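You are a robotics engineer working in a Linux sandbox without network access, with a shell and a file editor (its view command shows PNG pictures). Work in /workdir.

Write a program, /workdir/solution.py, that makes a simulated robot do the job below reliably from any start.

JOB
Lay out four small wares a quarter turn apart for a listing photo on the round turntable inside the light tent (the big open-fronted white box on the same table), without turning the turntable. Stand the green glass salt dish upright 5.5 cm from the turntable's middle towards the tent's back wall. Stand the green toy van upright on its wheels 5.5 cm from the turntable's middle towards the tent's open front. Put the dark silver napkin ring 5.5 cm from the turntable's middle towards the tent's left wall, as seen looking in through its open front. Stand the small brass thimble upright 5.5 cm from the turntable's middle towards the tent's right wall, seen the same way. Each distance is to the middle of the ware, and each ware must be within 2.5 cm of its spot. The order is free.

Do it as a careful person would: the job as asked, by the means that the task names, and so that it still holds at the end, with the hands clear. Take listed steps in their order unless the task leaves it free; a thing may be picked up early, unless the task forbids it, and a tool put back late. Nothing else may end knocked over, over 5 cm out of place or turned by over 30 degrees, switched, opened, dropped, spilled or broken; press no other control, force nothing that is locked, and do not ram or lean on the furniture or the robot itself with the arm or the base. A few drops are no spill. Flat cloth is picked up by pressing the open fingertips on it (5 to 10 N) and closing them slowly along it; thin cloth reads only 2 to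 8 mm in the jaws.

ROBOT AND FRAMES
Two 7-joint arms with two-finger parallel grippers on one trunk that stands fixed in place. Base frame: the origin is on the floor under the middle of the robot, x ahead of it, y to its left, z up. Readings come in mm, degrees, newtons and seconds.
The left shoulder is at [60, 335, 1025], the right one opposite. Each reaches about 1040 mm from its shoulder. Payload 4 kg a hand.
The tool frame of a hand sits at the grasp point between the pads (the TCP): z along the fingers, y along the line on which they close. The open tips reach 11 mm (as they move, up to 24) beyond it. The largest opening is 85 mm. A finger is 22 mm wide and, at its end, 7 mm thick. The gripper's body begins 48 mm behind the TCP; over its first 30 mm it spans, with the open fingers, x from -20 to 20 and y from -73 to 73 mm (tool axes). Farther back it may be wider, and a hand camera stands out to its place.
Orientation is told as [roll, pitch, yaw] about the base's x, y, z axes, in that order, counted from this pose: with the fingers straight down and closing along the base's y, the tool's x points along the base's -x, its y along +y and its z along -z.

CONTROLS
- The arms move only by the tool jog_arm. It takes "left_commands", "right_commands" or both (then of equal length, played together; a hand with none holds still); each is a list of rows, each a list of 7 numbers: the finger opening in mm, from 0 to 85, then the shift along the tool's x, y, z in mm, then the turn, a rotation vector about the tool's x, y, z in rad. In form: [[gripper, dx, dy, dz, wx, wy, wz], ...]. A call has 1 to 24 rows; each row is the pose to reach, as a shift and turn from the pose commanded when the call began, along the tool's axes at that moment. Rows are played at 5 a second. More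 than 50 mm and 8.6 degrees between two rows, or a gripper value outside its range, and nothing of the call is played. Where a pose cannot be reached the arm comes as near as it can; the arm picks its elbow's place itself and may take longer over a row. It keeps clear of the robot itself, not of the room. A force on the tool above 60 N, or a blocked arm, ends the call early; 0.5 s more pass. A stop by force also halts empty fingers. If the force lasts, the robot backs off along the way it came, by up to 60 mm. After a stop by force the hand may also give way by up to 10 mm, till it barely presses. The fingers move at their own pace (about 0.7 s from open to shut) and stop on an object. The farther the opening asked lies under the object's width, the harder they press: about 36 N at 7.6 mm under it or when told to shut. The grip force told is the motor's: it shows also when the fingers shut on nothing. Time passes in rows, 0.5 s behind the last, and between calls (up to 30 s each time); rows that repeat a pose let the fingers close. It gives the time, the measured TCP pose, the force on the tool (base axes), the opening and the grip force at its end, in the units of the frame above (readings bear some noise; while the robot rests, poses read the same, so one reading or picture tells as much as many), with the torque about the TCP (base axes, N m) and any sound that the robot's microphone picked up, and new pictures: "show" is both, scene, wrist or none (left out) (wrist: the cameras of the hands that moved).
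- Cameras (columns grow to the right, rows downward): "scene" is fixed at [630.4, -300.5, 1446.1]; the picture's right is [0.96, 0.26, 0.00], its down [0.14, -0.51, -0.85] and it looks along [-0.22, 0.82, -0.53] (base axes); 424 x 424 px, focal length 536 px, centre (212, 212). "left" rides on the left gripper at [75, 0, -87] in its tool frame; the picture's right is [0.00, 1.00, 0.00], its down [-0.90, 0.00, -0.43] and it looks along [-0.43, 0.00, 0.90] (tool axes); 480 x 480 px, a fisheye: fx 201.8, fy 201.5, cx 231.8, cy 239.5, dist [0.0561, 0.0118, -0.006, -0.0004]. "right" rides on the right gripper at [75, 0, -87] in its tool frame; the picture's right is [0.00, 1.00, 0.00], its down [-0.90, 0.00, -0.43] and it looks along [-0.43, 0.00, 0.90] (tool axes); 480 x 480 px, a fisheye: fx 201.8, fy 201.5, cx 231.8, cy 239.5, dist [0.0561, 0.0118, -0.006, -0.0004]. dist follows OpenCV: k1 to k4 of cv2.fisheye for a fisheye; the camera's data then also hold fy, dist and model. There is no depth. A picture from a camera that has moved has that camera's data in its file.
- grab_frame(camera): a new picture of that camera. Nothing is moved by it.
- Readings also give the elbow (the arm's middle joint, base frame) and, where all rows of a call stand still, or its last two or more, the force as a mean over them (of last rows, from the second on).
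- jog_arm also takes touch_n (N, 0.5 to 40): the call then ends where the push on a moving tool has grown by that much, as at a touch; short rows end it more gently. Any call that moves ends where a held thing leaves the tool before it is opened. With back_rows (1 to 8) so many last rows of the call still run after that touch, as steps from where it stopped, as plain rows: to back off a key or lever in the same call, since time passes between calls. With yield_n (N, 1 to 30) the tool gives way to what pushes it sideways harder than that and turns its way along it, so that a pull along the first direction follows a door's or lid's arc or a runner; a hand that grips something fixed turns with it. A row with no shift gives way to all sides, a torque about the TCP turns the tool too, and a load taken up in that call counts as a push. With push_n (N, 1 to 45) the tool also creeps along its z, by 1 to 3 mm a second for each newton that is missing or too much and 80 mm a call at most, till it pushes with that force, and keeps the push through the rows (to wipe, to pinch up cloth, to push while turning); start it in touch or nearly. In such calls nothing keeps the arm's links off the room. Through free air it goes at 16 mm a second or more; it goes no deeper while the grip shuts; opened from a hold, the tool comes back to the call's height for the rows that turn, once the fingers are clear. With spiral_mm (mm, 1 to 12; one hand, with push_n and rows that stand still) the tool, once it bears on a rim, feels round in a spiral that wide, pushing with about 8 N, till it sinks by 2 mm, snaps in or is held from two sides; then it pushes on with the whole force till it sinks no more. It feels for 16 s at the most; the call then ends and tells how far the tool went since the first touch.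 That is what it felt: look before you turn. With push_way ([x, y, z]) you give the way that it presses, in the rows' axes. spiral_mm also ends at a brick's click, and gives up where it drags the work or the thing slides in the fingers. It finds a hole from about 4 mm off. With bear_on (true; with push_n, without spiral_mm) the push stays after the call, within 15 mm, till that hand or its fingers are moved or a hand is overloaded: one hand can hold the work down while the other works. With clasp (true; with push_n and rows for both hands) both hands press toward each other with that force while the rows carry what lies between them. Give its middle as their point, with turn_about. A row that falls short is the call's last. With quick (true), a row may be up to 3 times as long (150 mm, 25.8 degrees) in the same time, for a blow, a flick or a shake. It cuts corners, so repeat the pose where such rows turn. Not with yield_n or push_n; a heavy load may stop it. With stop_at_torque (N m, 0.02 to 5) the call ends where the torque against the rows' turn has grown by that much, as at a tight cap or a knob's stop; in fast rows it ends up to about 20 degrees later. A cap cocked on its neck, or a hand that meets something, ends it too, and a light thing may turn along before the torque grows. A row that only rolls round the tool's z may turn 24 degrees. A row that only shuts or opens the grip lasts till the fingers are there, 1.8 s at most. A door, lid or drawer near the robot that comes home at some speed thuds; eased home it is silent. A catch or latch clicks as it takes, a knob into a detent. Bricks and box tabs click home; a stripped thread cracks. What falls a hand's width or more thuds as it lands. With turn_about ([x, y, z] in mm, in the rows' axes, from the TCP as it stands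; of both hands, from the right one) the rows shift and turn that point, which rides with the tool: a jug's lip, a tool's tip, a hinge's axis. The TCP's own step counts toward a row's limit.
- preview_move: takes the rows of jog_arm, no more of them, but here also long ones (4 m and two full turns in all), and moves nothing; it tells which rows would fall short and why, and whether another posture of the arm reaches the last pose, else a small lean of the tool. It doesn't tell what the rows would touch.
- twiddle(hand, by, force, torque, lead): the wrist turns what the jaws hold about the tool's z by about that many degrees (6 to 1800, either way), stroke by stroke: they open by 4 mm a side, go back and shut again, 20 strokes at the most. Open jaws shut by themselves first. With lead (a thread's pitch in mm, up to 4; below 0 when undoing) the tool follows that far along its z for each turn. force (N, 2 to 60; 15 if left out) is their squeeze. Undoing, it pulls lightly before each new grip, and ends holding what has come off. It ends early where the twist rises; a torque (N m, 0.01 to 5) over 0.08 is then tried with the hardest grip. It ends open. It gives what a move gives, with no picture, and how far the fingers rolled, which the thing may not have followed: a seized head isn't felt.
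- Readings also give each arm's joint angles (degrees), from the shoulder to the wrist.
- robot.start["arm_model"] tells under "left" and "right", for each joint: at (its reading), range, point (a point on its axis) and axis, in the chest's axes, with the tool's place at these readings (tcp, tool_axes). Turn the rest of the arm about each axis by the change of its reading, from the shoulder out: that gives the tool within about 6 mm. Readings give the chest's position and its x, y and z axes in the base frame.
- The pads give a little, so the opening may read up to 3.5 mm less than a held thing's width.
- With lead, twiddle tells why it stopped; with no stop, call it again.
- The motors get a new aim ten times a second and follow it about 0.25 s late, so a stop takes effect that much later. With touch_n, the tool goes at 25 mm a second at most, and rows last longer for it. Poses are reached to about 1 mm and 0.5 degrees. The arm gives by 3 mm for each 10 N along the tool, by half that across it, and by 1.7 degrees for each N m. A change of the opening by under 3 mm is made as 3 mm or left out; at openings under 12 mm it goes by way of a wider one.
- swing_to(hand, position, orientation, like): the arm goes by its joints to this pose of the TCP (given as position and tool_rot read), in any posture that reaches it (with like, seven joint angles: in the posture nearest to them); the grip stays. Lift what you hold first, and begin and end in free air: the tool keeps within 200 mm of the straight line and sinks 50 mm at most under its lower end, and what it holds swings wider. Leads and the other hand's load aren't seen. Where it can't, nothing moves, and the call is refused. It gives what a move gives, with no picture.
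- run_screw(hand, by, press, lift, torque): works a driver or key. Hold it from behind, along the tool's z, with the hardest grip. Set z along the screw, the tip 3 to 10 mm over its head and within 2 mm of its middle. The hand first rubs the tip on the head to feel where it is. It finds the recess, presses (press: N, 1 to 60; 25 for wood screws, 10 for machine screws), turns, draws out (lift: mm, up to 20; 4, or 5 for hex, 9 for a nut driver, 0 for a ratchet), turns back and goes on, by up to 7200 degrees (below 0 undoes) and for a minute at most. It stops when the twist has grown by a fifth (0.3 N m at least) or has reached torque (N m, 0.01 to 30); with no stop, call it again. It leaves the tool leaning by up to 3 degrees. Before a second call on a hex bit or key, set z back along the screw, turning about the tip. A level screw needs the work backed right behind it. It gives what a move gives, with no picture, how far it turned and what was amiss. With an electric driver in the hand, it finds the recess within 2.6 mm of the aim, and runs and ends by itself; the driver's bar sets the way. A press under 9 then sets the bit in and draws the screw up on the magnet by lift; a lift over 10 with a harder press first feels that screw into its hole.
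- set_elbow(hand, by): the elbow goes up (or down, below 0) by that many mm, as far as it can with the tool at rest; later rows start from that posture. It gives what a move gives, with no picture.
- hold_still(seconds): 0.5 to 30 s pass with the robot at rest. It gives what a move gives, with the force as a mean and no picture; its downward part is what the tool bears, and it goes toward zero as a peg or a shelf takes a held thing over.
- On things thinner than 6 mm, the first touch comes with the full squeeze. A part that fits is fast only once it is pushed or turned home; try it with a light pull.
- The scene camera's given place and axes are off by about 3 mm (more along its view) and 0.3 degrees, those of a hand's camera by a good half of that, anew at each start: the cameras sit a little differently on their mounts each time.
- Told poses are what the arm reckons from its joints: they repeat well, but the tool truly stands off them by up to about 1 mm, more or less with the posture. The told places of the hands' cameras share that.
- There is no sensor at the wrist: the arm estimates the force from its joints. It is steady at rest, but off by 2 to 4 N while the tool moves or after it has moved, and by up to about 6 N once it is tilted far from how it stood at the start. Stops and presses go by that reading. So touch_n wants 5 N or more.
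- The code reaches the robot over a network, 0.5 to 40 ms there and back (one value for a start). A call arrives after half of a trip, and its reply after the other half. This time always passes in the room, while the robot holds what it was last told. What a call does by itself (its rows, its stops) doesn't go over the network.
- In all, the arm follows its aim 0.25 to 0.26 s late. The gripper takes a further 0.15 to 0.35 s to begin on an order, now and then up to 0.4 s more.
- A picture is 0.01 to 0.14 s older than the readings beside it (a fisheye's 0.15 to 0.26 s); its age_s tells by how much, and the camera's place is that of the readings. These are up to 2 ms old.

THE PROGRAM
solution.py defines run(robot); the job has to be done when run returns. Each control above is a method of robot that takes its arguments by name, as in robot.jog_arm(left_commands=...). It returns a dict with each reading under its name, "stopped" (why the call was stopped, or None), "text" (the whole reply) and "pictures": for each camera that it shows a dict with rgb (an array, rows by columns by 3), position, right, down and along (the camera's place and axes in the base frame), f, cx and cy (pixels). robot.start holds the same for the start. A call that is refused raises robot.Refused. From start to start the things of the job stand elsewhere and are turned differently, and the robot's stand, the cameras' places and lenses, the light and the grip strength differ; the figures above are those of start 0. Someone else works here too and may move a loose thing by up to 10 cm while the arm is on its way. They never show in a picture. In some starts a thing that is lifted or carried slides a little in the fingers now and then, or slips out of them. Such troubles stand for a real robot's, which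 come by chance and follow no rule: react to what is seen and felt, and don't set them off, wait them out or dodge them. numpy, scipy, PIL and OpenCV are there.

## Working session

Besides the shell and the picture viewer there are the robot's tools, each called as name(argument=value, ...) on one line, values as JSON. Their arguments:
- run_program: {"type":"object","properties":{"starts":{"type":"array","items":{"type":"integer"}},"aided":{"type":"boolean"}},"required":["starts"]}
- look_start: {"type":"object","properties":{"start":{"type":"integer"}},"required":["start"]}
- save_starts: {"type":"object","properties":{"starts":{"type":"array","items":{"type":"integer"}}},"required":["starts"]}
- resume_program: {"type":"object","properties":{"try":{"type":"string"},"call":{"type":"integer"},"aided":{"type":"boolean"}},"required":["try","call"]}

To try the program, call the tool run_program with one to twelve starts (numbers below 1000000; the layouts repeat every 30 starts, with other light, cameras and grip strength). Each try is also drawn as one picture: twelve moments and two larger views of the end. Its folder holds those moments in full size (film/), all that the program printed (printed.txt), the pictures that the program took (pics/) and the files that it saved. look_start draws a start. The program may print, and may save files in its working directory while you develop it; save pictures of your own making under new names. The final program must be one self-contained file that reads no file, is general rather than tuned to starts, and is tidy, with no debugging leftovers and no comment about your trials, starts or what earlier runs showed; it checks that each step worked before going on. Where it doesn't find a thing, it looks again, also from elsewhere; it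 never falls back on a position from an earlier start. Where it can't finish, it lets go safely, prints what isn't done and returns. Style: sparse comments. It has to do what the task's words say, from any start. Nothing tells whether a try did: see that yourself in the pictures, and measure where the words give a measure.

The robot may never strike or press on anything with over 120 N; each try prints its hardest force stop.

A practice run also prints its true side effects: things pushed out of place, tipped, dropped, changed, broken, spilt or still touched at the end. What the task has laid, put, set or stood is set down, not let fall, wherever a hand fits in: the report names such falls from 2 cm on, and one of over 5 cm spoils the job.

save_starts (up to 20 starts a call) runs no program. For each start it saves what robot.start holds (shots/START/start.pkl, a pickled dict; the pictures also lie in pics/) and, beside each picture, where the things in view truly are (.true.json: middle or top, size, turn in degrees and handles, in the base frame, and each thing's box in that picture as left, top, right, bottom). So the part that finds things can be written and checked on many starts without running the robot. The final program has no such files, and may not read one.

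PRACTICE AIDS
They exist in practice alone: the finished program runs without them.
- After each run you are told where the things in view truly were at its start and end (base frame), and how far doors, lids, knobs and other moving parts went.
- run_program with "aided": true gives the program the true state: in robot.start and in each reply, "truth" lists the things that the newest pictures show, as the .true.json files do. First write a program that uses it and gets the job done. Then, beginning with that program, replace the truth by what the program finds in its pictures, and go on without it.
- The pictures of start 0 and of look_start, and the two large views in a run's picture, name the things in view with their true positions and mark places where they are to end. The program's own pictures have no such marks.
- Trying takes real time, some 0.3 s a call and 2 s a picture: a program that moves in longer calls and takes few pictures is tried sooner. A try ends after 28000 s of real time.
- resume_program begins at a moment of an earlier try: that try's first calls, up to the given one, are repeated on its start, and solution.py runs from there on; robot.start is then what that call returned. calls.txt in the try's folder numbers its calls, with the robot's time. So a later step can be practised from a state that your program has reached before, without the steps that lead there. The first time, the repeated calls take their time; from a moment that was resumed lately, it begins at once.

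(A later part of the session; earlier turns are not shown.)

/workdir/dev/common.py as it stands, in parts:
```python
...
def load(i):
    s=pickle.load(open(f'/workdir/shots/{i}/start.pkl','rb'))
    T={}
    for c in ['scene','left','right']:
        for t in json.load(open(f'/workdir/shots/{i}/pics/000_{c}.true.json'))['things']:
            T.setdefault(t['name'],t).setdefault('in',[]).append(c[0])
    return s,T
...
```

View /workdir/dev/m.png

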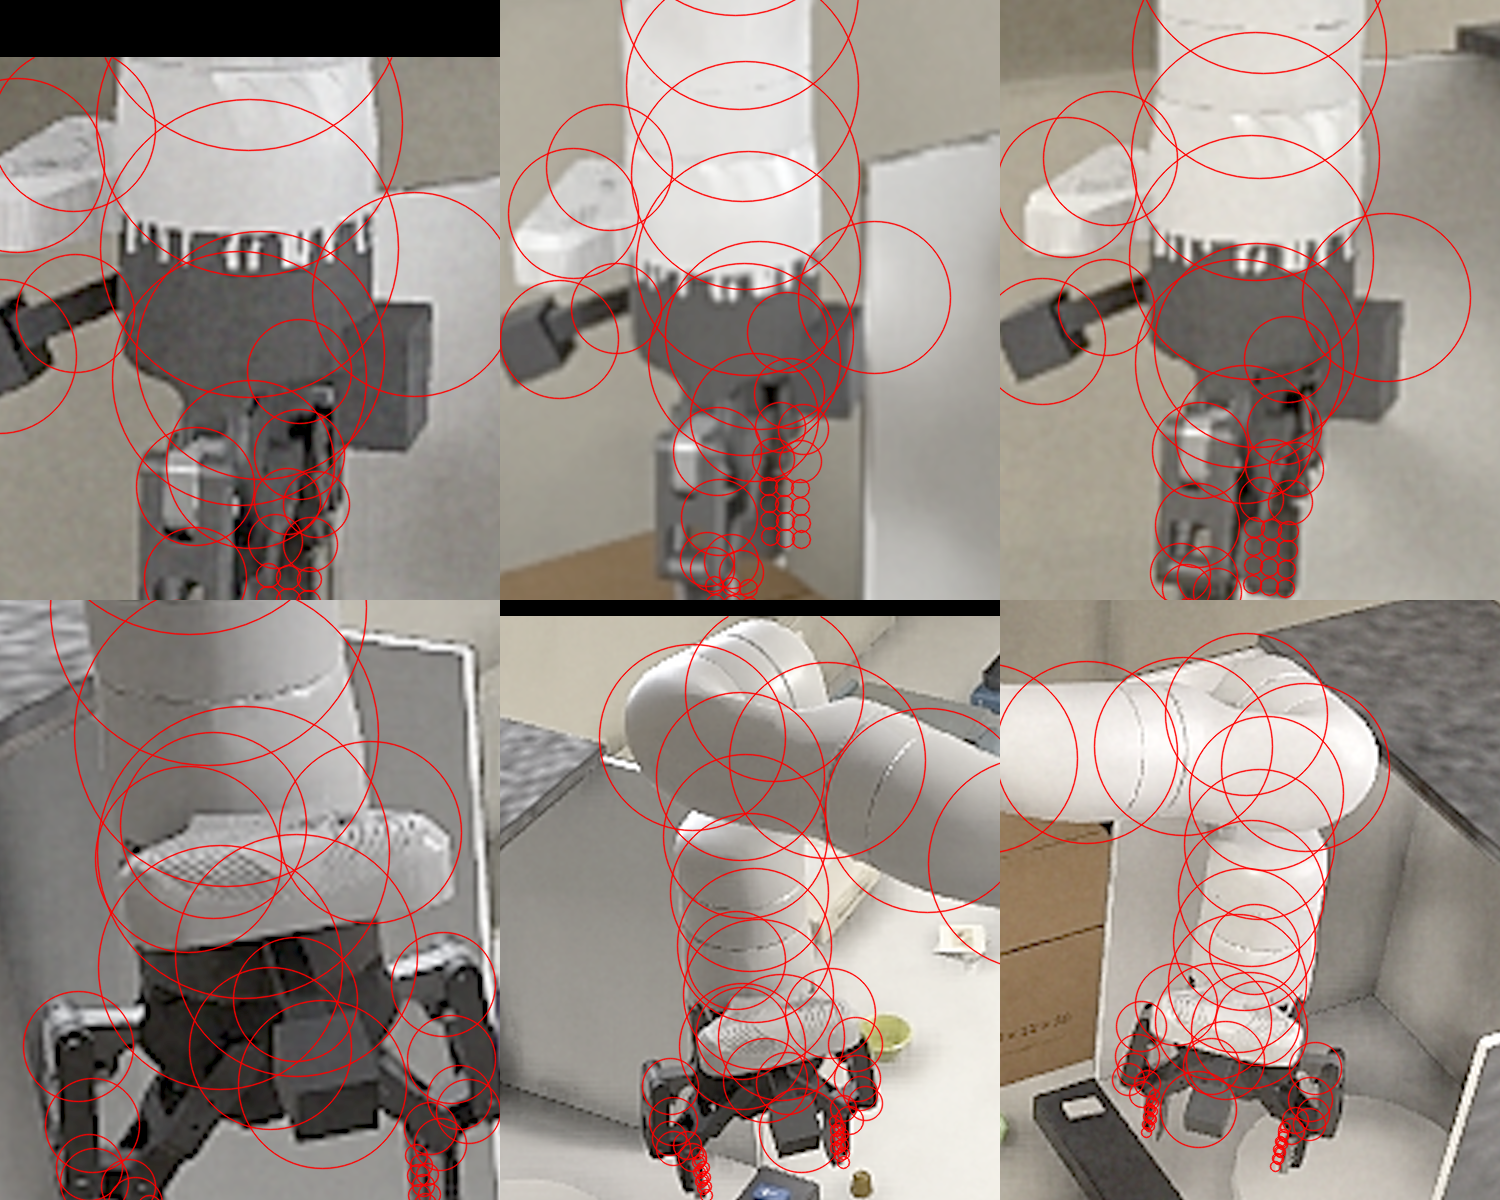

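View /workdir/dev/m2.png

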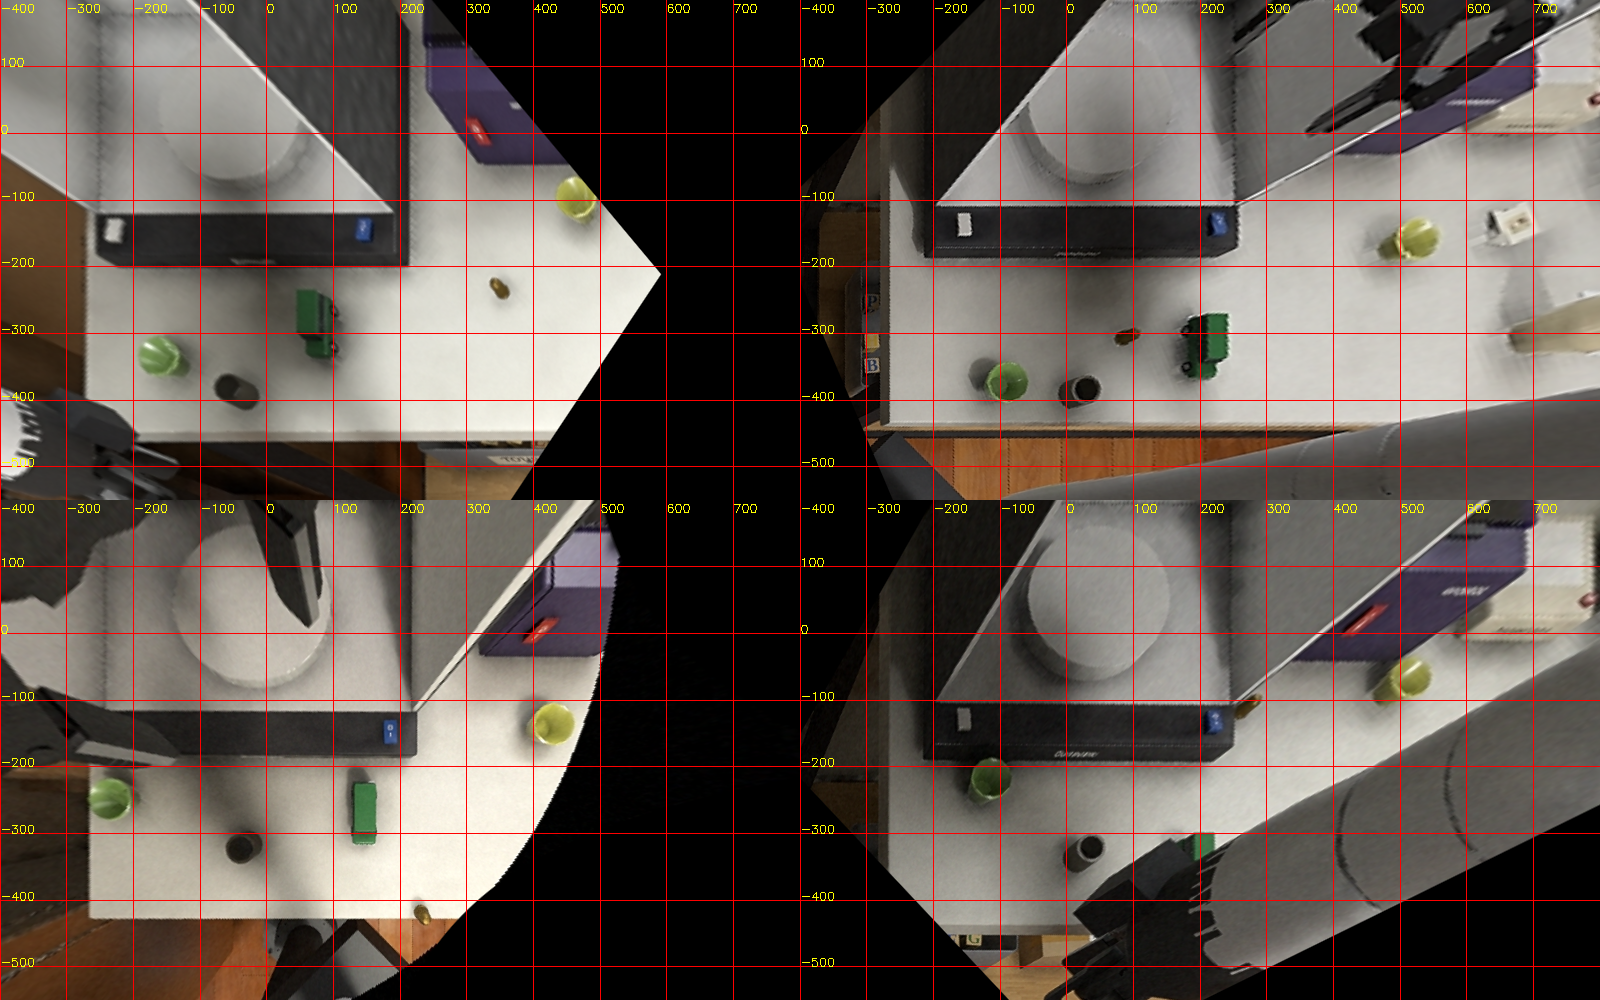

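```bash
cd /workdir; cat > dev/motion.py <<'E'
import cv2
import numpy as np
from scipy import ndimage, optimize
from scipy.spatial.transform import Rotation

# Work frame, in mm: origin on the floor under the turntable's middle,
# x towards the tent's right wall, y towards its back wall, z up.
TABLE, SILL, DECK = 800.0, 830.0, 852.0
DECK_RADIUS = 100.0
DOWN = np.diag([-1.0, 1.0, -1.0])
FIXTURES = np.array([
    [[-268, -435, 760], [1500, 200, TABLE]],
    [[-220, -190, TABLE], [220, 173, SILL]],
    [[-195, -178, SILL], [-165, -142, 841]],
    [[165, -178, SILL], [195, -142, 841]],
    [[-221, -136, SILL], [-209, 173, 1217]],
    [[209, -136, SILL], [221, 173, 1217]],
    [[-221, 160, SILL], [221, 173, 1217]],
    [[-221, -14, 1205], [221, 173, 1230]],
    [[310, -50, TABLE], [700, 150, 930]],
], float)


def turn(axis, degrees):
    x, y, z = axis
    k = np.array([[0, -z, y], [z, 0, -x], [-y, x, 0.0]])
    a = np.radians(degrees)
    return np.eye(3) + np.sin(a) * k + (1 - np.cos(a)) * k @ k


def wrap(degrees, period=360.0):
    return (degrees + period / 2) % period - period / 2


def tool_axes(heading, lean):
    """The hand camera's side faces `heading`; the fingers lean that way by `lean`."""
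    return turn((0, 0, 1), heading + 180) @ turn((0, 1, 0), lean) @ DOWN


def finger_reach(opening):
    return np.sqrt(57.15 ** 2 - (opening / 2 - 4.9) ** 2) - 32.5


def hand_spheres(opening):
    tip, half = finger_reach(opening), opening / 2
    spheres = [(0, 0, -70, 26), (0, 0, -135, 44), (80, 0, -97, 24), (55, 0, -112, 18), (-42, 0, -98, 32)]
    spheres += [(0, 0, z, 44) for z in (-170, -205, -240, -275)]
    for s in (-1, 1):
        spheres += [(x, s * (half + 3.5), tip - z, 4) for x in (-7, 0, 7) for z in (4, 12, 20, 28)]
        spheres += [(x, s * (half + 9), tip - 38, 9) for x in (-6, 6)]
        spheres += [(x, s * (half + 20), tip - 48, 11) for x in (-7, 7)]
        spheres += [(0, s * (half / 2 + 38), tip / 2 - 60, 17), (0, s * (half / 5 + 50), -82, 19),
                    (0, s * 12, -100, 38), (62, s * 25, -155, 28)]
    return np.array(spheres, float)


def fixture_gap(points):
    beyond = np.maximum(FIXTURES[:, 0] - points[..., None, :], points[..., None, :] - FIXTURES[:, 1])
    boxes = np.linalg.norm(np.maximum(beyond, 0), axis=-1) + np.minimum(beyond.max(-1), 0)
    deck = np.hypot(np.maximum(np.hypot(points[..., 0], points[..., 1]) - DECK_RADIUS, 0),
                    np.maximum(points[..., 2] - DECK, 0))
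    return np.minimum(boxes.min(-1), deck)


class Frame:
    def __init__(self, x, y, yaw):
        self.origin = np.array([x, y, 0.0])
        self.axes = turn((0, 0, 1), yaw)

    def point(self, base_point):
        return (np.asarray(base_point, float) - self.origin) @ self.axes

    def vector(self, base_vector):
        return np.asarray(base_vector, float) @ self.axes


class Arm:
    """One arm. A pose is (x, y, z, heading, lean) in the work frame."""

    def __init__(self, robot, side, frame):
        self.robot, self.side, self.frame = robot, side, frame
        self.model = robot.start["arm_model"][side]
        self.reply = robot.start
        self.opening = min(85.0, self.read("gripper_width"))

    def read(self, name):
        return self.reply[f"{self.side}_{name}"]

    def place(self):
        axes = Rotation.from_euler("xyz", self.read("tool_rot"), degrees=True).as_matrix() @ DOWN
        return self.frame.point(self.read("position")), self.frame.axes.T @ axes

    def pose(self):
        point, axes = self.place()
        heading = np.degrees(np.arctan2(axes[0, 1], -axes[1, 1])) * -1
        return np.array([*point, heading, np.degrees(np.arctan2(axes[2, 0], -axes[2, 2]))])

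    def links(self, joints):
        m = self.model
        spin, shift, points, axes = np.eye(3), np.array(self.reply["chest position"], float), [], []
        for point, axis, change in zip(np.array(m["point"]), np.array(m["axis"]), joints - np.array(m["at"])):
            points.append(spin @ point + shift)
            axes.append(spin @ axis)
            step = turn(axis, change)
            shift = shift + spin @ (point - step @ point)
            spin = spin @ step
        tool = self.frame.axes.T @ spin @ np.array(m["tool_axes"]).T
        return self.frame.point(points), self.frame.vector(axes), self.frame.point(spin @ m["tcp"] + shift), tool

    def rows(self, poses, opening):
        point, axes = self.place()
        return [[float(opening), *((p[:3] - point) @ axes).tolist(),
                 *Rotation.from_matrix(axes.T @ tool_axes(*p[3:])).as_rotvec().tolist()] for p in poses]

    def play(self, poses, opening=None, **options):
        self.opening = self.opening if opening is None else opening
        self.reply = self.robot.jog_arm(**{f"{self.side}_commands": self.rows(poses, self.opening)}, **options)
        return self.reply


def steps(start, stops, pace=40.0, spin=7.5):
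    poses = []
    for stop in stops:
        change = stop - start
        count = max(np.linalg.norm(change[:3]) / pace, np.linalg.norm(change[3:]) / spin)
        count = max(1, int(np.ceil(count)))
        poses += [start + change * i / count for i in range(1, count + 1)]
        start = stop
    return poses
E
cat > dev/logger.py <<'E'

import pickle as _pickle
class Logged:
    def __init__(self, robot):
        self._r = robot; self.start = robot.start; self.Refused = robot.Refused; self.log = [("start", {}, robot.start)]
    def __getattr__(self, name):
        f = getattr(self._r, name)
        def call(**k):
            r = f(**k)
            self.log.append((name, k, r))
            return r
        return call
    def save(self):
        import copy
        out = []
        for n, k, r in self.log:
            r = dict(r)
            if r.get("pictures"):
                r["pictures"] = {c: {**p, "rgb": cv2.imencode(".png", p["rgb"])[1]} for c, p in r["pictures"].items()}
            out.append((n, k, r))
        _pickle.dump(out, open("log.pkl", "wb"))
E
cat > dev/explore.py <<'E'

def run(robot):
    robot = Logged(robot)
    try:
        explore(robot)
    finally:
        robot.save()

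def explore(robot):
    T = {t["name"]: t for t in (robot.start["truth"]["things"] if isinstance(robot.start["truth"], dict) else robot.start["truth"])}
    tt = T["photo turntable top"]
    frame = Frame(tt["top"][0], tt["top"][1], tt["yaw"])
    side = "left" if tt["top"][1] > 0 else "right"
    arm = Arm(robot, side, frame)
    def go(*stops, opening=None, show="none", pace=40, hold=0, **k):
        poses = steps(go.at, [np.array(s, float) for s in stops], pace)
        poses += [poses[-1]] * hold
        while poses:
            r = arm.play(poses[:20], opening, show=show if len(poses) <= 20 else "none", **k)
            go.at = poses[:20][-1]
            poses = poses[20:]
            print(np.round(go.at), np.round(arm.pose(), 1), arm.read("joint angles"), arm.read("gripper_width"), arm.read("grip_force"), arm.read("contact_force"), r["stopped"])
            if r["stopped"]:
                print(r["text"]); go.at = arm.pose(); break
        for t in (r.get("truth") or {"things": []})["things"] if isinstance(r.get("truth") or {}, dict) else r["truth"]:
            T[t["name"]] = t
    go.at = arm.pose()
    print(go.at)
    h0 = go.at[3] = go.at[3] % 360 if side == "left" else wrap(go.at[3])
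    if side == "left":
        r = robot.jog_arm(right_commands=[[85, 4 * i, -40 * i, 0, 0, 0, 0] for i in range(1, 8)], show="none")
        print(r["text"])
    go((0, -350, 1050, h0, 0))
    go((50, -405, 1000, 90, 12), show="both", hold=2)
    for name, w, z, d, lean, spot in [("glass salt dish", 60, 828, 14, 30, (0, 55)), ("silver napkin ring", 42, 817, 10, 20, (-55, 0)),
                                ("brass thimble", 22, 817, 10, 20, (55, 0)), ("toy van", 36, 820, 12, 15, (0, -55))]:
        def at(xy, dz):
            return (*(np.array([xy[0], xy[1], z + dz]) - tool_axes(90, lean)[:, 2] * (finger_reach(w) - d)), 90, lean)
        p = frame.point(T[name]["centre"])
        go(at(p, 80), opening=min(85, w + 24), show="wrist", hold=2)
        p = frame.point(T[name]["centre"])
        go(at(p, 40), show="wrist", hold=2)
        p = frame.point(T[name]["centre"])
        go(at(p, 0), pace=15, show="wrist", hold=2)
        go(at(p, 0), opening=w - 8, hold=3, show="wrist")
        go(at(p, 45), pace=15, show="wrist", hold=1)
        go(at((spot[0], -225), 45), at((spot[0], -170), 64), at(spot, 64), pace=25, show="both", hold=2)
        go(at(spot, 57), pace=8)
        go(at(spot, 50), pace=1.5, touch_n=6, show="wrist")
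        go(go.at, opening=min(85, w + 16), hold=3, show="wrist")
        go(at(spot, 100), pace=20, show="wrist", hold=2)
        go(at((0, -260), 110))
    go((0, -150, 960, 90, 25), opening=85, show="both", hold=2)
    go((50, -405, 1000, 90, 12), show="both", hold=2)
E
cat dev/motion.py dev/logger.py dev/explore.py > solution.py
cd dev; python3 -c "
from motion import *
for h,l in [(90,20),(200,-30),(-40,10)]:
    a=tool_axes(h,l); print(a.round(2), -np.degrees(np.arctan2(a[0,1],-a[1,1])), np.degrees(np.arctan2(a[0,1],-a[1,1])),np.degrees(np.arctan2(a[2,0],-a[2,2])))
"
```

```text
[[ 0.    1.    0.  ]
 [ 0.94 -0.    0.34]
 [ 0.34  0.   -0.94]] -89.99999999999999 89.99999999999999 20.0
[[-0.81 -0.34  0.47]
 [-0.3   0.94  0.17]
 [-0.5   0.   -0.87]] 160.0 -160.0 -29.999999999999996
[[ 0.75 -0.64  0.13]
 [-0.63 -0.77 -0.11]
 [ 0.17  0.   -0.98]] 40.000000000000014 -40.000000000000014 10.0
```

```bash
cd /workdir; sed -i 's/-axes\[1, 1\])) \* -1/-axes[1, 1]))/' dev/motion.py; cat dev/motion.py dev/logger.py dev/explore.py > solution.py
```

```text
(no output)
```

run_program(starts=[1], aided=true)

```text
start 1: the program ran to its end; ended at 92 s after 51 calls; force stops 0; side effects: none; picture: runs/003_start1/film.png
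truly, at the start (base frame, mm): glass salt dish middle [334.0, 608.0, 814.0], turned 128.0 degrees; photo turntable top top [672.0, 643.0, 852.0], turned -45.0 degrees; silver napkin ring middle [516.0, 479.0, 812.0], turned 134.0 degrees; brass thimble middle [552.0, 375.0, 812.0], turned 56.0 degrees; toy van middle [592.0, 292.0, 817.0], turned -135.0 degrees; photo turntable middle [672.0, 643.0, 842.0], turned to -0.0 degrees (shut 0.0, open 180.0); tent light switch middle [432.0, 658.0, 836.0], turned to -7.0 degrees (shut -7.0, open 7.0); light tent middle [665.0, 637.0, 1015.0], turned -45.0 degrees; turntable switch middle [686.0, 403.0, 836.0], turned to -7.0 degrees (shut -7.0, open 7.0)
truly, at the end (base frame, mm): glass salt dish middle [712.0, 682.0, 866.0], turned 125.0 degrees; photo turntable top top [672.0, 643.0, 852.0], turned -48.0 degrees; silver napkin ring middle [634.0, 685.0, 864.0], turned 133.0 degrees; brass thimble middle [635.0, 529.0, 842.0], turned 56.0 degrees; toy van middle [633.0, 605.0, 869.0], turned -135.0 degrees; photo turntable middle [672.0, 643.0, 842.0], turned to -3.0 degrees (shut 0.0, open 180.0); turntable switch middle [686.0, 403.0, 836.0], turned to -7.0 degrees (shut -7.0, open 7.0); tent light switch middle [432.0, 658.0, 836.0], turned to -7.0 degrees (shut -7.0, open 7.0); light tent middle [665.0, 637.0, 1015.0], turned -45.0 degrees
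truly, parts that move: photo turntable turns from 0 (shut) to 180 (open) degrees: -0 at the start, -3 to -0 on the way, -3 at the end; tent light switch turns from -7 (shut) to 7 (open) degrees: -7 at the start, -7 to -7 on the way, -7 at the end; turntable switch turns from -7 (shut) to 7 (open) degrees: -7 at the start, -7 to -7 on the way, -7 at the end; ultraviolet box power switch turns from -7 (shut) to 7 (open) degrees: -7 at the start, -7 to -7 on the way, -7 at the end; ultraviolet box lid turns from 0 (shut) to 100 (open) degrees: -0 at the start, -0 to -0 on the way, -0 at the end
2.1, 66.3, -32.6, 52.0, -5.7] 14.4 0.0 [-0.9, 0.0, -0.5] None
[ 55.  -5. 880.  90.  20.] [ 55.2  -4.4 881.1  90.   19.7] [-0.5, 53.6, 41.9, 65.7, -32.7, 52.8, -5.6] 38.4 0.0 [-0.3, -0.7, -0.9] None
[ 55.  -5. 930.  90.  20.] [ 55.2  -5.3 930.5  89.9  20. ] [-0.1, 50.8, 43.5, 62.0, -30.0, 58.7, -7.6] 38.4 0.2 [-1.3, 0.5, -0.5] None
[   0. -265.  940.   90.   20.] [ 6.000e-01 -2.654e+02  9.396e+02  8.990e+01  2.030e+01] [36.0, 21.4, 58.1, 116.0, -15.7, 34.7, -16.0] 38.4 0.0 [-0.1, -0.6, -0.7] None
[ 192. -308.  911.   90.   15.] [ 192.  -306.7  911.    90.3   14.8] [42.4, 39.1, 51.5, 92.7, -24.4, 51.7, -32.4] 60.4 0.1 [-1.1, 1.1, -0.1] None
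[ 192. -308.  871.   90.   15.] [ 190.3 -307.7  870.8   89.8   14.8] [41.3, 42.1, 49.6, 96.1, -28.0, 46.0, -29.6] 60.4 0.0 [-0.2, 0.3, 0.5] None
[ 192. -308.  831.   90.   15.] [ 192.1 -307.2  831.2   90.4   15.3] [40.1, 45.7, 46.7, 97.8, -30.5, 40.8, -29.3] 60.4 0.0 [-1.4, 0.5, 0.3] None
[ 192. -308.  831.   90.   15.] [ 192.1 -307.8  831.    89.9   14.8] [39.5, 45.3, 46.1, 97.9, -30.7, 40.8, -28.4] 36.8 32.6 [-1.1, 0.6, 0.5] None
[ 192. -308.  876.   90.   15.] [ 191.3 -307.9  875.7   89.8   15.2] [41.7, 41.6, 49.6, 95.8, -26.8, 46.3, -30.7] 36.8 32.0 [-1.2, 0.5, -1.7] None
[ -0. -58. 895.  90.  15.] [-4.000e-01 -5.850e+01  8.935e+02  9.030e+01  1.480e+01] [-1.4, 46.1, 41.1, 77.2, -30.9, 53.2, 0.1] 36.8 32.7 [-0.9, 0.8, -1.2] None
[ -0. -58. 888.  90.  15.] [ 4.000e-01 -5.780e+01  8.878e+02  8.970e+01  1.520e+01] [-1.2, 46.3, 40.9, 77.9, -31.0, 51.8, 0.6] 36.8 32.2 [-0.5, 0.3, -0.9] None
[ -0. -58. 881.  90.  15.] [-3.000e-01 -5.730e+01  8.828e+02  9.020e+01  1.480e+01] [-1.7, 46.9, 40.5, 77.7, -31.4, 51.9, 0.3] 36.8 32.0 [-1.6, 0.3, 2.8] None
[ -0. -58. 881.  90.  15.] [ 5.00e-01 -5.82e+01  8.79e+02  8.97e+01  1.52e+01] [-1.4, 46.9, 40.4, 78.6, -31.4, 50.6, 0.9] 52.0 0.0 [-0.7, 0.5, -0.5] None
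[ -0. -58. 931.  90.  15.] [-4.000e-01 -5.760e+01  9.307e+02  9.020e+01  1.500e+01] [-0.5, 44.1, 43.4, 74.1, -29.5, 58.1, -1.2] 52.0 0.0 [-0.1, 1.0, -0.6] None
[  -0. -263.  941.   90.   15.] [-4.000e-01 -2.631e+02  9.412e+02  8.970e+01  1.500e+01] [29.2, 22.5, 53.9, 110.9, -17.4, 42.6, -12.9] 52.0 0.0 [-0.1, 0.5, -1.0] None
[   0. -150.  960.   90.   25.] [-6.000e-01 -1.498e+02  9.593e+02  9.030e+01  2.480e+01] [18.4, 28.9, 50.1, 101.0, -21.6, 37.1, -7.3] 85.2 0.0 [-1.5, -0.2, -1.8] None
[  50. -405. 1000.   90.   12.] [  49.3 -405.2  999.8   89.7   12.2] [68.6, 7.9, 66.9, 113.1, 2.0, 55.5, -48.2] 85.2 0.0 [-0.4, 0.7, 0.2] None
```

```bash
cd /workdir/runs/003_start1; ls . pics | head -30; cut -c1-200 printed.txt | grep -v "^right_\|^left_\|^chest" | head -52
```

```text
.:
calls.txt
film
film.png
log.pkl
pics
printed.txt
solution.py

pics:
000_left.json
000_left.png
000_right.json
000_right.png
000_scene.json
000_scene.png
005_left.json
005_left.png
005_scene.json
005_scene.png
006_left.json
006_left.png
007_left.json
007_left.png
008_left.json
008_left.png
010_left.json
010_left.png
011_left.json
011_left.png
[-9.68736290e+01 -1.82009285e+02  1.04860000e+03 -1.35100000e+02
  1.21328717e-20]
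t: 2.1
right joints allow a turn about the tool's z of: [330.0, -10.0]
[   0. -350. 1050.  225.    0.] [ 7.0000e-01 -3.5060e+02  1.0503e+03 -1.3510e+02 -0.0000e+00] [18.4, 9.5, 34.2, 96.7, -5.4, 75.4, -163.1] 85.2 0.1 [-0.1, 0.9, 0.1] None
[  50. -405. 1000.   90.   12.] [  49.3 -404.7  999.5   90.    11.8] [19.8, 5.3, 11.5, 111.5, 10.2, 56.8, -58.6] 85.2 0.1 [-0.6, 1.2, 0.2] None
[  50. -405. 1000.   90.   12.] [  50.6 -404.8  999.9   90.1   12.1] [20.0, 5.0, 11.4, 111.7, 10.3, 56.4, -58.9] 85.2 0.1 [-1.4, 0.8, -1.0] None
[-214. -266.  912.   90.   30.] [-214.7 -265.9  912.5   89.9   30.1] [-46.6, 8.0, -0.4, 138.3, -9.1, 3.6, 10.2] 85.2 0.1 [-1.1, 0.0, -1.8] None
[-214. -266.  872.   90.   30.] [-214.1 -266.3  872.2   89.9   30.1] [-51.4, 15.7, -6.4, 141.9, -9.6, -7.8, 10.7] 85.2 0.0 [-1.8, 1.2, -0.3] None
[-214. -266.  832.   90.   30.] [-213.8 -266.3  832.    89.9   30.2] [-52.1, 24.7, -7.8, 144.6, -8.3, -19.5, 9.5] 85.2 0.0 [-2.7, 0.8, -1.4] None
[-214. -266.  832.   90.   30.] [-213.9 -266.2  832.3   90.4   29.7] [-52.0, 24.4, -7.7, 144.2, -8.7, -18.4, 9.3] 59.2 23.1 [-1.5, 1.2, -0.4] None
[-214. -266.  877.   90.   30.] [-215.2 -265.5  877.7   89.9   30. ] [-49.1, 14.6, -4.0, 141.2, -10.4, -5.8, 11.4] 59.2 22.4 [-0.9, 0.0, -2.6] None
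[ -0.  28. 896.  90.  30.] [3.00e-01 2.76e+01 8.96e+02 9.00e+01 3.00e+01] [-1.8, 49.6, 42.0, 76.7, -35.9, 36.3, 3.4] 59.2 22.5 [-1.8, -0.2, -1.6] None
[ -0.  53. 896.  90.  30.] [-1.000e-01  5.200e+01  8.964e+02  9.000e+01  3.010e+01] [-3.6, 52.6, 43.3, 70.9, -37.6, 39.6, 3.6] 59.2 22.1 [-2.1, 0.2, -2.0] None
[ -0.  53. 889.  90.  30.] [5.000e-01 5.280e+01 8.898e+02 9.000e+01 2.990e+01] [-3.7, 53.3, 43.2, 70.7, -37.5, 39.5, 3.4] 59.2 23.0 [-2.3, 0.7, -1.8] None
[ -0.  53. 882.  90.  30.] [-8.000e-01  5.280e+01  8.843e+02  8.990e+01  3.010e+01] [-4.2, 53.3, 42.3, 71.6, -38.2, 37.9, 4.3] 59.2 22.6 [-2.2, 0.1, 1.1] None
[ -0.  53. 882.  90.  30.] [6.000e-01 5.220e+01 8.798e+02 9.000e+01 2.990e+01] [-3.8, 53.8, 42.5, 71.4, -38.0, 38.0, 3.8] 76.0 0.1 [-2.0, 1.0, -1.8] None
[ -0.  53. 932.  90.  30.] [-4.000e-01  5.230e+01  9.321e+02  9.000e+01  2.990e+01] [-3.5, 50.6, 44.7, 67.9, -35.0, 44.5, 1.5] 76.0 0.1 [-1.6, 0.4, -2.6] None
[  -0. -262.  942.   90.   30.] [ 7.000e-01 -2.608e+02  9.428e+02  9.000e+01  2.990e+01] [49.7, 24.1, 70.9, 123.4, -21.3, 22.5, -13.1] 76.0 0.0 [-2.8, -0.7, -2.1] None
[   6. -230.  909.   90.   20.] [   5.5 -231.8  908.5   89.9   20.3] [28.6, 29.0, 55.1, 113.4, -27.6, 32.7, -4.8] 66.0 0.1 [-1.0, -0.3, -0.1] None
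[   6. -230.  869.   90.   20.] [   5.4 -230.2  867.8   90.    19.9] [22.7, 32.2, 47.7, 115.7, -32.9, 26.5, -0.7] 66.0 0.1 [-0.3, 0.7, -0.1] None
[   6. -230.  829.   90.   20.] [   5.7 -230.4  828.5   90.    19.9] [18.4, 36.0, 41.8, 117.8, -40.8, 20.3, 5.8] 66.0 0.1 [-0.4, 0.3, -0.5] None
[   6. -230.  829.   90.   20.] [   5.7 -230.4  828.7   90.4   20.3] [19.3, 36.3, 42.5, 117.9, -40.7, 20.0, 4.9] 42.0 32.6 [-1.3, 1.0, 0.8] None
[   6. -230.  874.   90.   20.] [   5.9 -230.7  873.9   90.    19.9] [24.6, 32.2, 50.5, 115.4, -34.1, 28.1, 0.5] 42.0 31.9 [-1.6, -0.5, -1.1] None
[-55.  -4. 893.  90.  20.] [-54.   -4.  892.4  89.9  19.9] [-7.7, 48.1, 41.9, 75.6, -35.4, 48.6, 8.5] 42.0 32.2 [-1.4, -1.0, -0.3] None
[-55.  -4. 886.  90.  20.] [-55.4  -4.1 885.3  89.9  19.8] [-7.9, 48.5, 41.5, 76.1, -35.7, 47.7, 8.9] 42.0 32.8 [-1.0, 0.7, -0.7] None
[-55.  -4. 879.  90.  20.] [-54.8  -3.9 880.7  89.9  20.3] [-7.3, 48.9, 42.3, 76.9, -36.9, 46.7, 9.7] 42.0 32.1 [-0.9, 0.7, 2.7] None
[-55.  -4. 879.  90.  20.] [-54.8  -4.5 876.2  89.9  19.9] [-7.6, 49.2, 41.8, 76.9, -37.2, 46.7, 10.0] 58.0 0.0 [-1.3, 0.5, -0.9] None
[-55.  -4. 929.  90.  20.] [-54.6  -4.  928.7  90.4  19.9] [-7.1, 46.0, 44.1, 72.8, -34.0, 53.4, 6.8] 58.0 0.0 [-0.2, 1.2, -0.8] None
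[   0. -264.  939.   90.   20.] [  -1.6 -264.8  937.7   89.9   20.3] [37.7, 22.8, 61.3, 116.2, -19.0, 35.1, -12.5] 58.0 0.0 [-1.6, 1.4, -0.1] None
[ 105. -279.  910.   90.   20.] [ 105.4 -279.2  911.2   89.9   19.8] [43.0, 33.8, 57.7, 107.0, -25.2, 39.3, -21.5] 46.0 0.1 [-1.4, 1.1, -0.1] None
[ 105. -279.  870.   90.   20.] [ 104.  -279.1  870.1   89.9   19.8] [39.4, 36.8, 52.5, 110.1, -29.1, 32.8, -19.1] 46.0 0.1 [-0.9, -0.2, 0.8] None
[ 105. -279.  830.   90.   20.] [ 104.7 -279.   831.    90.4   20.3] [36.4, 40.4, 47.4, 112.0, -32.9, 26.5, -17.7] 46.0 0.2 [-1.4, 1.0, -1.1] None
[ 105. -279.  830.   90.   20.] [ 105.2 -279.6  830.    89.9   19.9] [35.6, 40.1, 46.6, 112.1, -33.1, 26.3, -16.8] 19.6 19.4 [-1.6, 1.1, -0.7] None
[ 105. -279.  875.   90.   20.] [ 104.4 -279.1  876.3   89.9   19.9] [39.7, 36.1, 52.7, 109.7, -28.0, 33.4, -20.0] 19.6 19.6 [-0.9, 0.1, -1.8] None
[ 55.  -5. 894.  90.  20.] [ 54.7 -65.  893.7  89.9  20.2] [7.1, 46.7, 44.1, 79.6, -31.6, 46.9, -5.0] 14.4 0.0 [-0.9, 0.6, -0.8] stopped in row 11 (left hand): the held thing left the tool; the comman
t: 60.3
left joints allow a turn about the tool's z of: [240.0, -190.0]
stopped in row 11 (left hand): the held thing left the tool; the commanded pose is now the measured one
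[ 55.  -5. 887.  90.  20.] [ 54.7  -5.6 887.6  90.   20.1] [0.1, 53.1, 42.5, 66.0, -32.3, 52.9, -5.8] 14.4 0.1 [-1.3, -0.4, -0.8] None
[ 55.  -5. 880.  90.  20.] [ 55.3  -4.4 879.8  90.   20.1] [0.0, 53.7, 42.1, 66.3, -32.6, 52.0, -5.7] 14.4 0.0 [-0.9, 0.0, -0.5] None
[ 55.  -5. 880.  90.  20.] [ 55.2  -4.4 881.1  90.   19.7] [-0.5, 53.6, 41.9, 65.7, -32.7, 52.8, -5.6] 38.4 0.0 [-0.3, -0.7, -0.9] None
[ 55.  -5. 930.  90.  20.] [ 55.2  -5.3 930.5  89.9  20. ] [-0.1, 50.8, 43.5, 62.0, -30.0, 58.7, -7.6] 38.4 0.2 [-1.3, 0.5, -0.5] None
[   0. -265.  940.   90.   20.] [ 6.000e-01 -2.654e+02  9.396e+02  8.990e+01  2.030e+01] [36.0, 21.4, 58.1, 116.0, -15.7, 34.7, -16.0] 38.4 0.0 [-0.1, -0.6, -0.7] None
[ 192. -308.  911.   90.   15.] [ 192.  -306.7  911.    90.3   14.8] [42.4, 39.1, 51.5, 92.7, -24.4, 51.7, -32.4] 60.4 0.1 [-1.1, 1.1, -0.1] None
[ 192. -308.  871.   90.   15.] [ 190.3 -307.7  870.8   89.8   14.8] [41.3, 42.1, 49.6, 96.1, -28.0, 46.0, -29.6] 60.4 0.0 [-0.2, 0.3, 0.5] None
[ 192. -308.  831.   90.   15.] [ 192.1 -307.2  831.2   90.4   15.3] [40.1, 45.7, 46.7, 97.8, -30.5, 40.8, -29.3] 60.4 0.0 [-1.4, 0.5, 0.3] None
[ 192. -308.  831.   90.   15.] [ 192.1 -307.8  831.    89.9   14.8] [39.5, 45.3, 46.1, 97.9, -30.7, 40.8, -28.4] 36.8 32.6 [-1.1, 0.6, 0.5] None
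[ 192. -308.  876.   90.   15.] [ 191.3 -307.9  875.7   89.8   15.2] [41.7, 41.6, 49.6, 95.8, -26.8, 46.3, -30.7] 36.8 32.0 [-1.2, 0.5, -1.7] None
[ -0. -58. 895.  90.  15.] [-4.000e-01 -5.850e+01  8.935e+02  9.030e+01  1.480e+01] [-1.4, 46.1, 41.1, 77.2, -30.9, 53.2, 0.1] 36.8 32.7 [-0.9, 0.8, -1.2] None
[ -0. -58. 888.  90.  15.] [ 4.000e-01 -5.780e+01  8.878e+02  8.970e+01  1.520e+01] [-1.2, 46.3, 40.9, 77.9, -31.0, 51.8, 0.6] 36.8 32.2 [-0.5, 0.3, -0.9] None
[ -0. -58. 881.  90.  15.] [-3.000e-01 -5.730e+01  8.828e+02  9.020e+01  1.480e+01] [-1.7, 46.9, 40.5, 77.7, -31.4, 51.9, 0.3] 36.8 32.0 [-1.6, 0.3, 2.8] None
```

View /workdir/runs/003_start1/film.png

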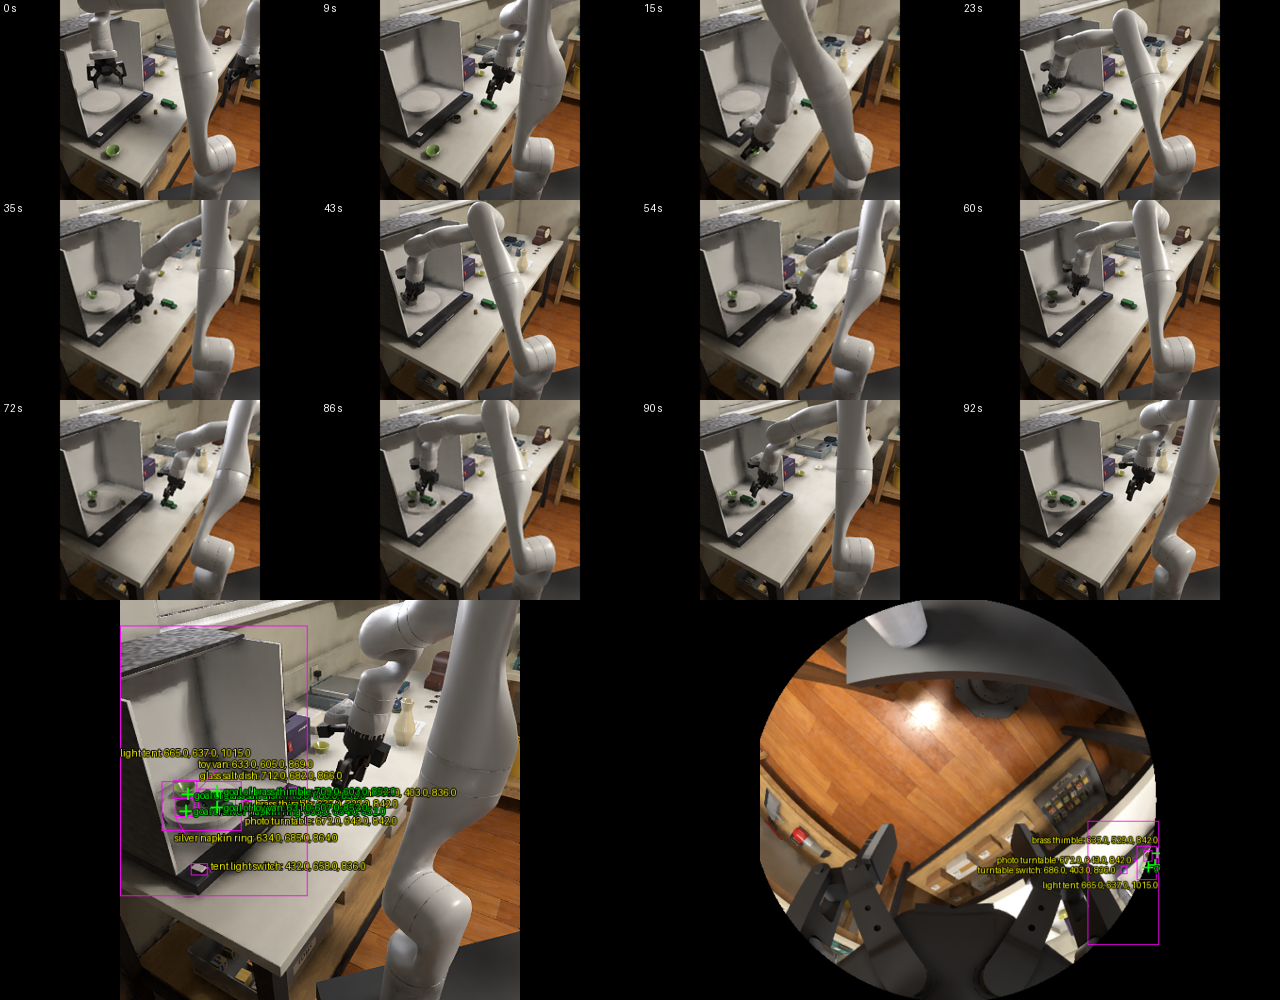

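```bash
cd /workdir/dev; cat >> common.py <<'E'
def loadlog(run):
    d=glob.glob(f'/workdir/runs/{run}*')[0]
    L=pickle.load(open(d+'/log.pkl','rb'))
    for n,k,r in L:
        for p in (r.get('pictures') or {}).values():
            p['rgb']=cv2.imdecode(p['rgb'],1)
    return L
def things(r):
    t=r.get('truth') or []
    if isinstance(t,dict): t=t['things']
    return {x['name']:x for x in t}
def montage(ims,cols,name='/workdir/dev/m.png',labels=None):
    from PIL import Image, ImageDraw
    h=max(i.shape[0] for i in ims); w=max(i.shape[1] for i in ims)
    W=Image.new('RGB',(w*cols,h*((len(ims)+cols-1)//cols)))
    for j,im in enumerate(ims):
        im=Image.fromarray(im)
        if labels: ImageDraw.Draw(im).text((3,3),str(labels[j]),fill='red',font_size=16)
        W.paste(im,(w*(j%cols),h*(j//cols)))
    W.save(name)
E
python3 -c "
from common import *
L=loadlog('003')
ims=[];lab=[]
print(type(L[0][2]['truth']), L[5][2].keys())
for i,(n,k,r) in enumerate(L):
    T=things(r)
    if 'left' in (r.get('pictures') or {}):
        print(i,T.get('photo turntable',{}).get('now'),end='; ')
        if i in (5,6,8,10,14,15,18,20,21,29,31,32,33,35,41,43,44,48,50,51):
            im=r['pictures']['left']['rgb']
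            ims.append(cv2.resize(im,(400,400)) if i in (5,50,51) else cv2.resize(im[130:370,112:352],(400,400),interpolation=cv2.INTER_CUBIC)); lab.append(i)
montage(ims,5,labels=lab)
print(things(L[-1][2])['brass thimble'])
"
```

```text
<class 'list'> dict_keys(['stopped', 'text', 't', 'left_position', 'left_tool_rot', 'left_contact_force', 'left_mean force', 'left_torque', 'left_gripper_width', 'left_grip_force', 'left_joint angles', 'left_elbow', 'right_position', 'right_tool_rot', 'right_contact_force', 'right_mean force', 'right_torque', 'right_gripper_width', 'right_grip_force', 'right_joint angles', 'right_elbow', "left joints allow a turn about the tool's z of", 'chest position', 'chest axes', 'truth', 'pictures'])
0 -0.0; 4 -0.0; 5 -0.0; 6 -0.0; 7 -0.0; 8 -0.0; 9 -0.0; 11 -0.0; 13 -0.1; 14 -0.7; 15 -0.7; 17 -0.7; 18 -0.7; 19 -0.7; 20 -0.7; 21 -0.7; 22 -0.7; 24 -1.1; 25 -2.9; 26 -2.9; 28 -2.9; 29 -2.9; 30 -2.9; 31 -2.9; 32 -2.9; 33 -2.9; 35 -2.9; 36 -2.9; 37 -2.9; 39 -2.9; 40 -2.9; 41 -2.9; 42 -2.9; 43 -2.9; 44 -2.9; 46 -3.0; 47 -3.0; 48 -3.0; 50 -3.0; 51 -3.0; {'name': 'brass thimble', 'centre': [635.0, 529.0, 842.0], 'size': [22.0, 22.0, 24.0], 'yaw': 56.0, 'tilt': 0, 'foot_top_z': [830.0, 854.0]}
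```

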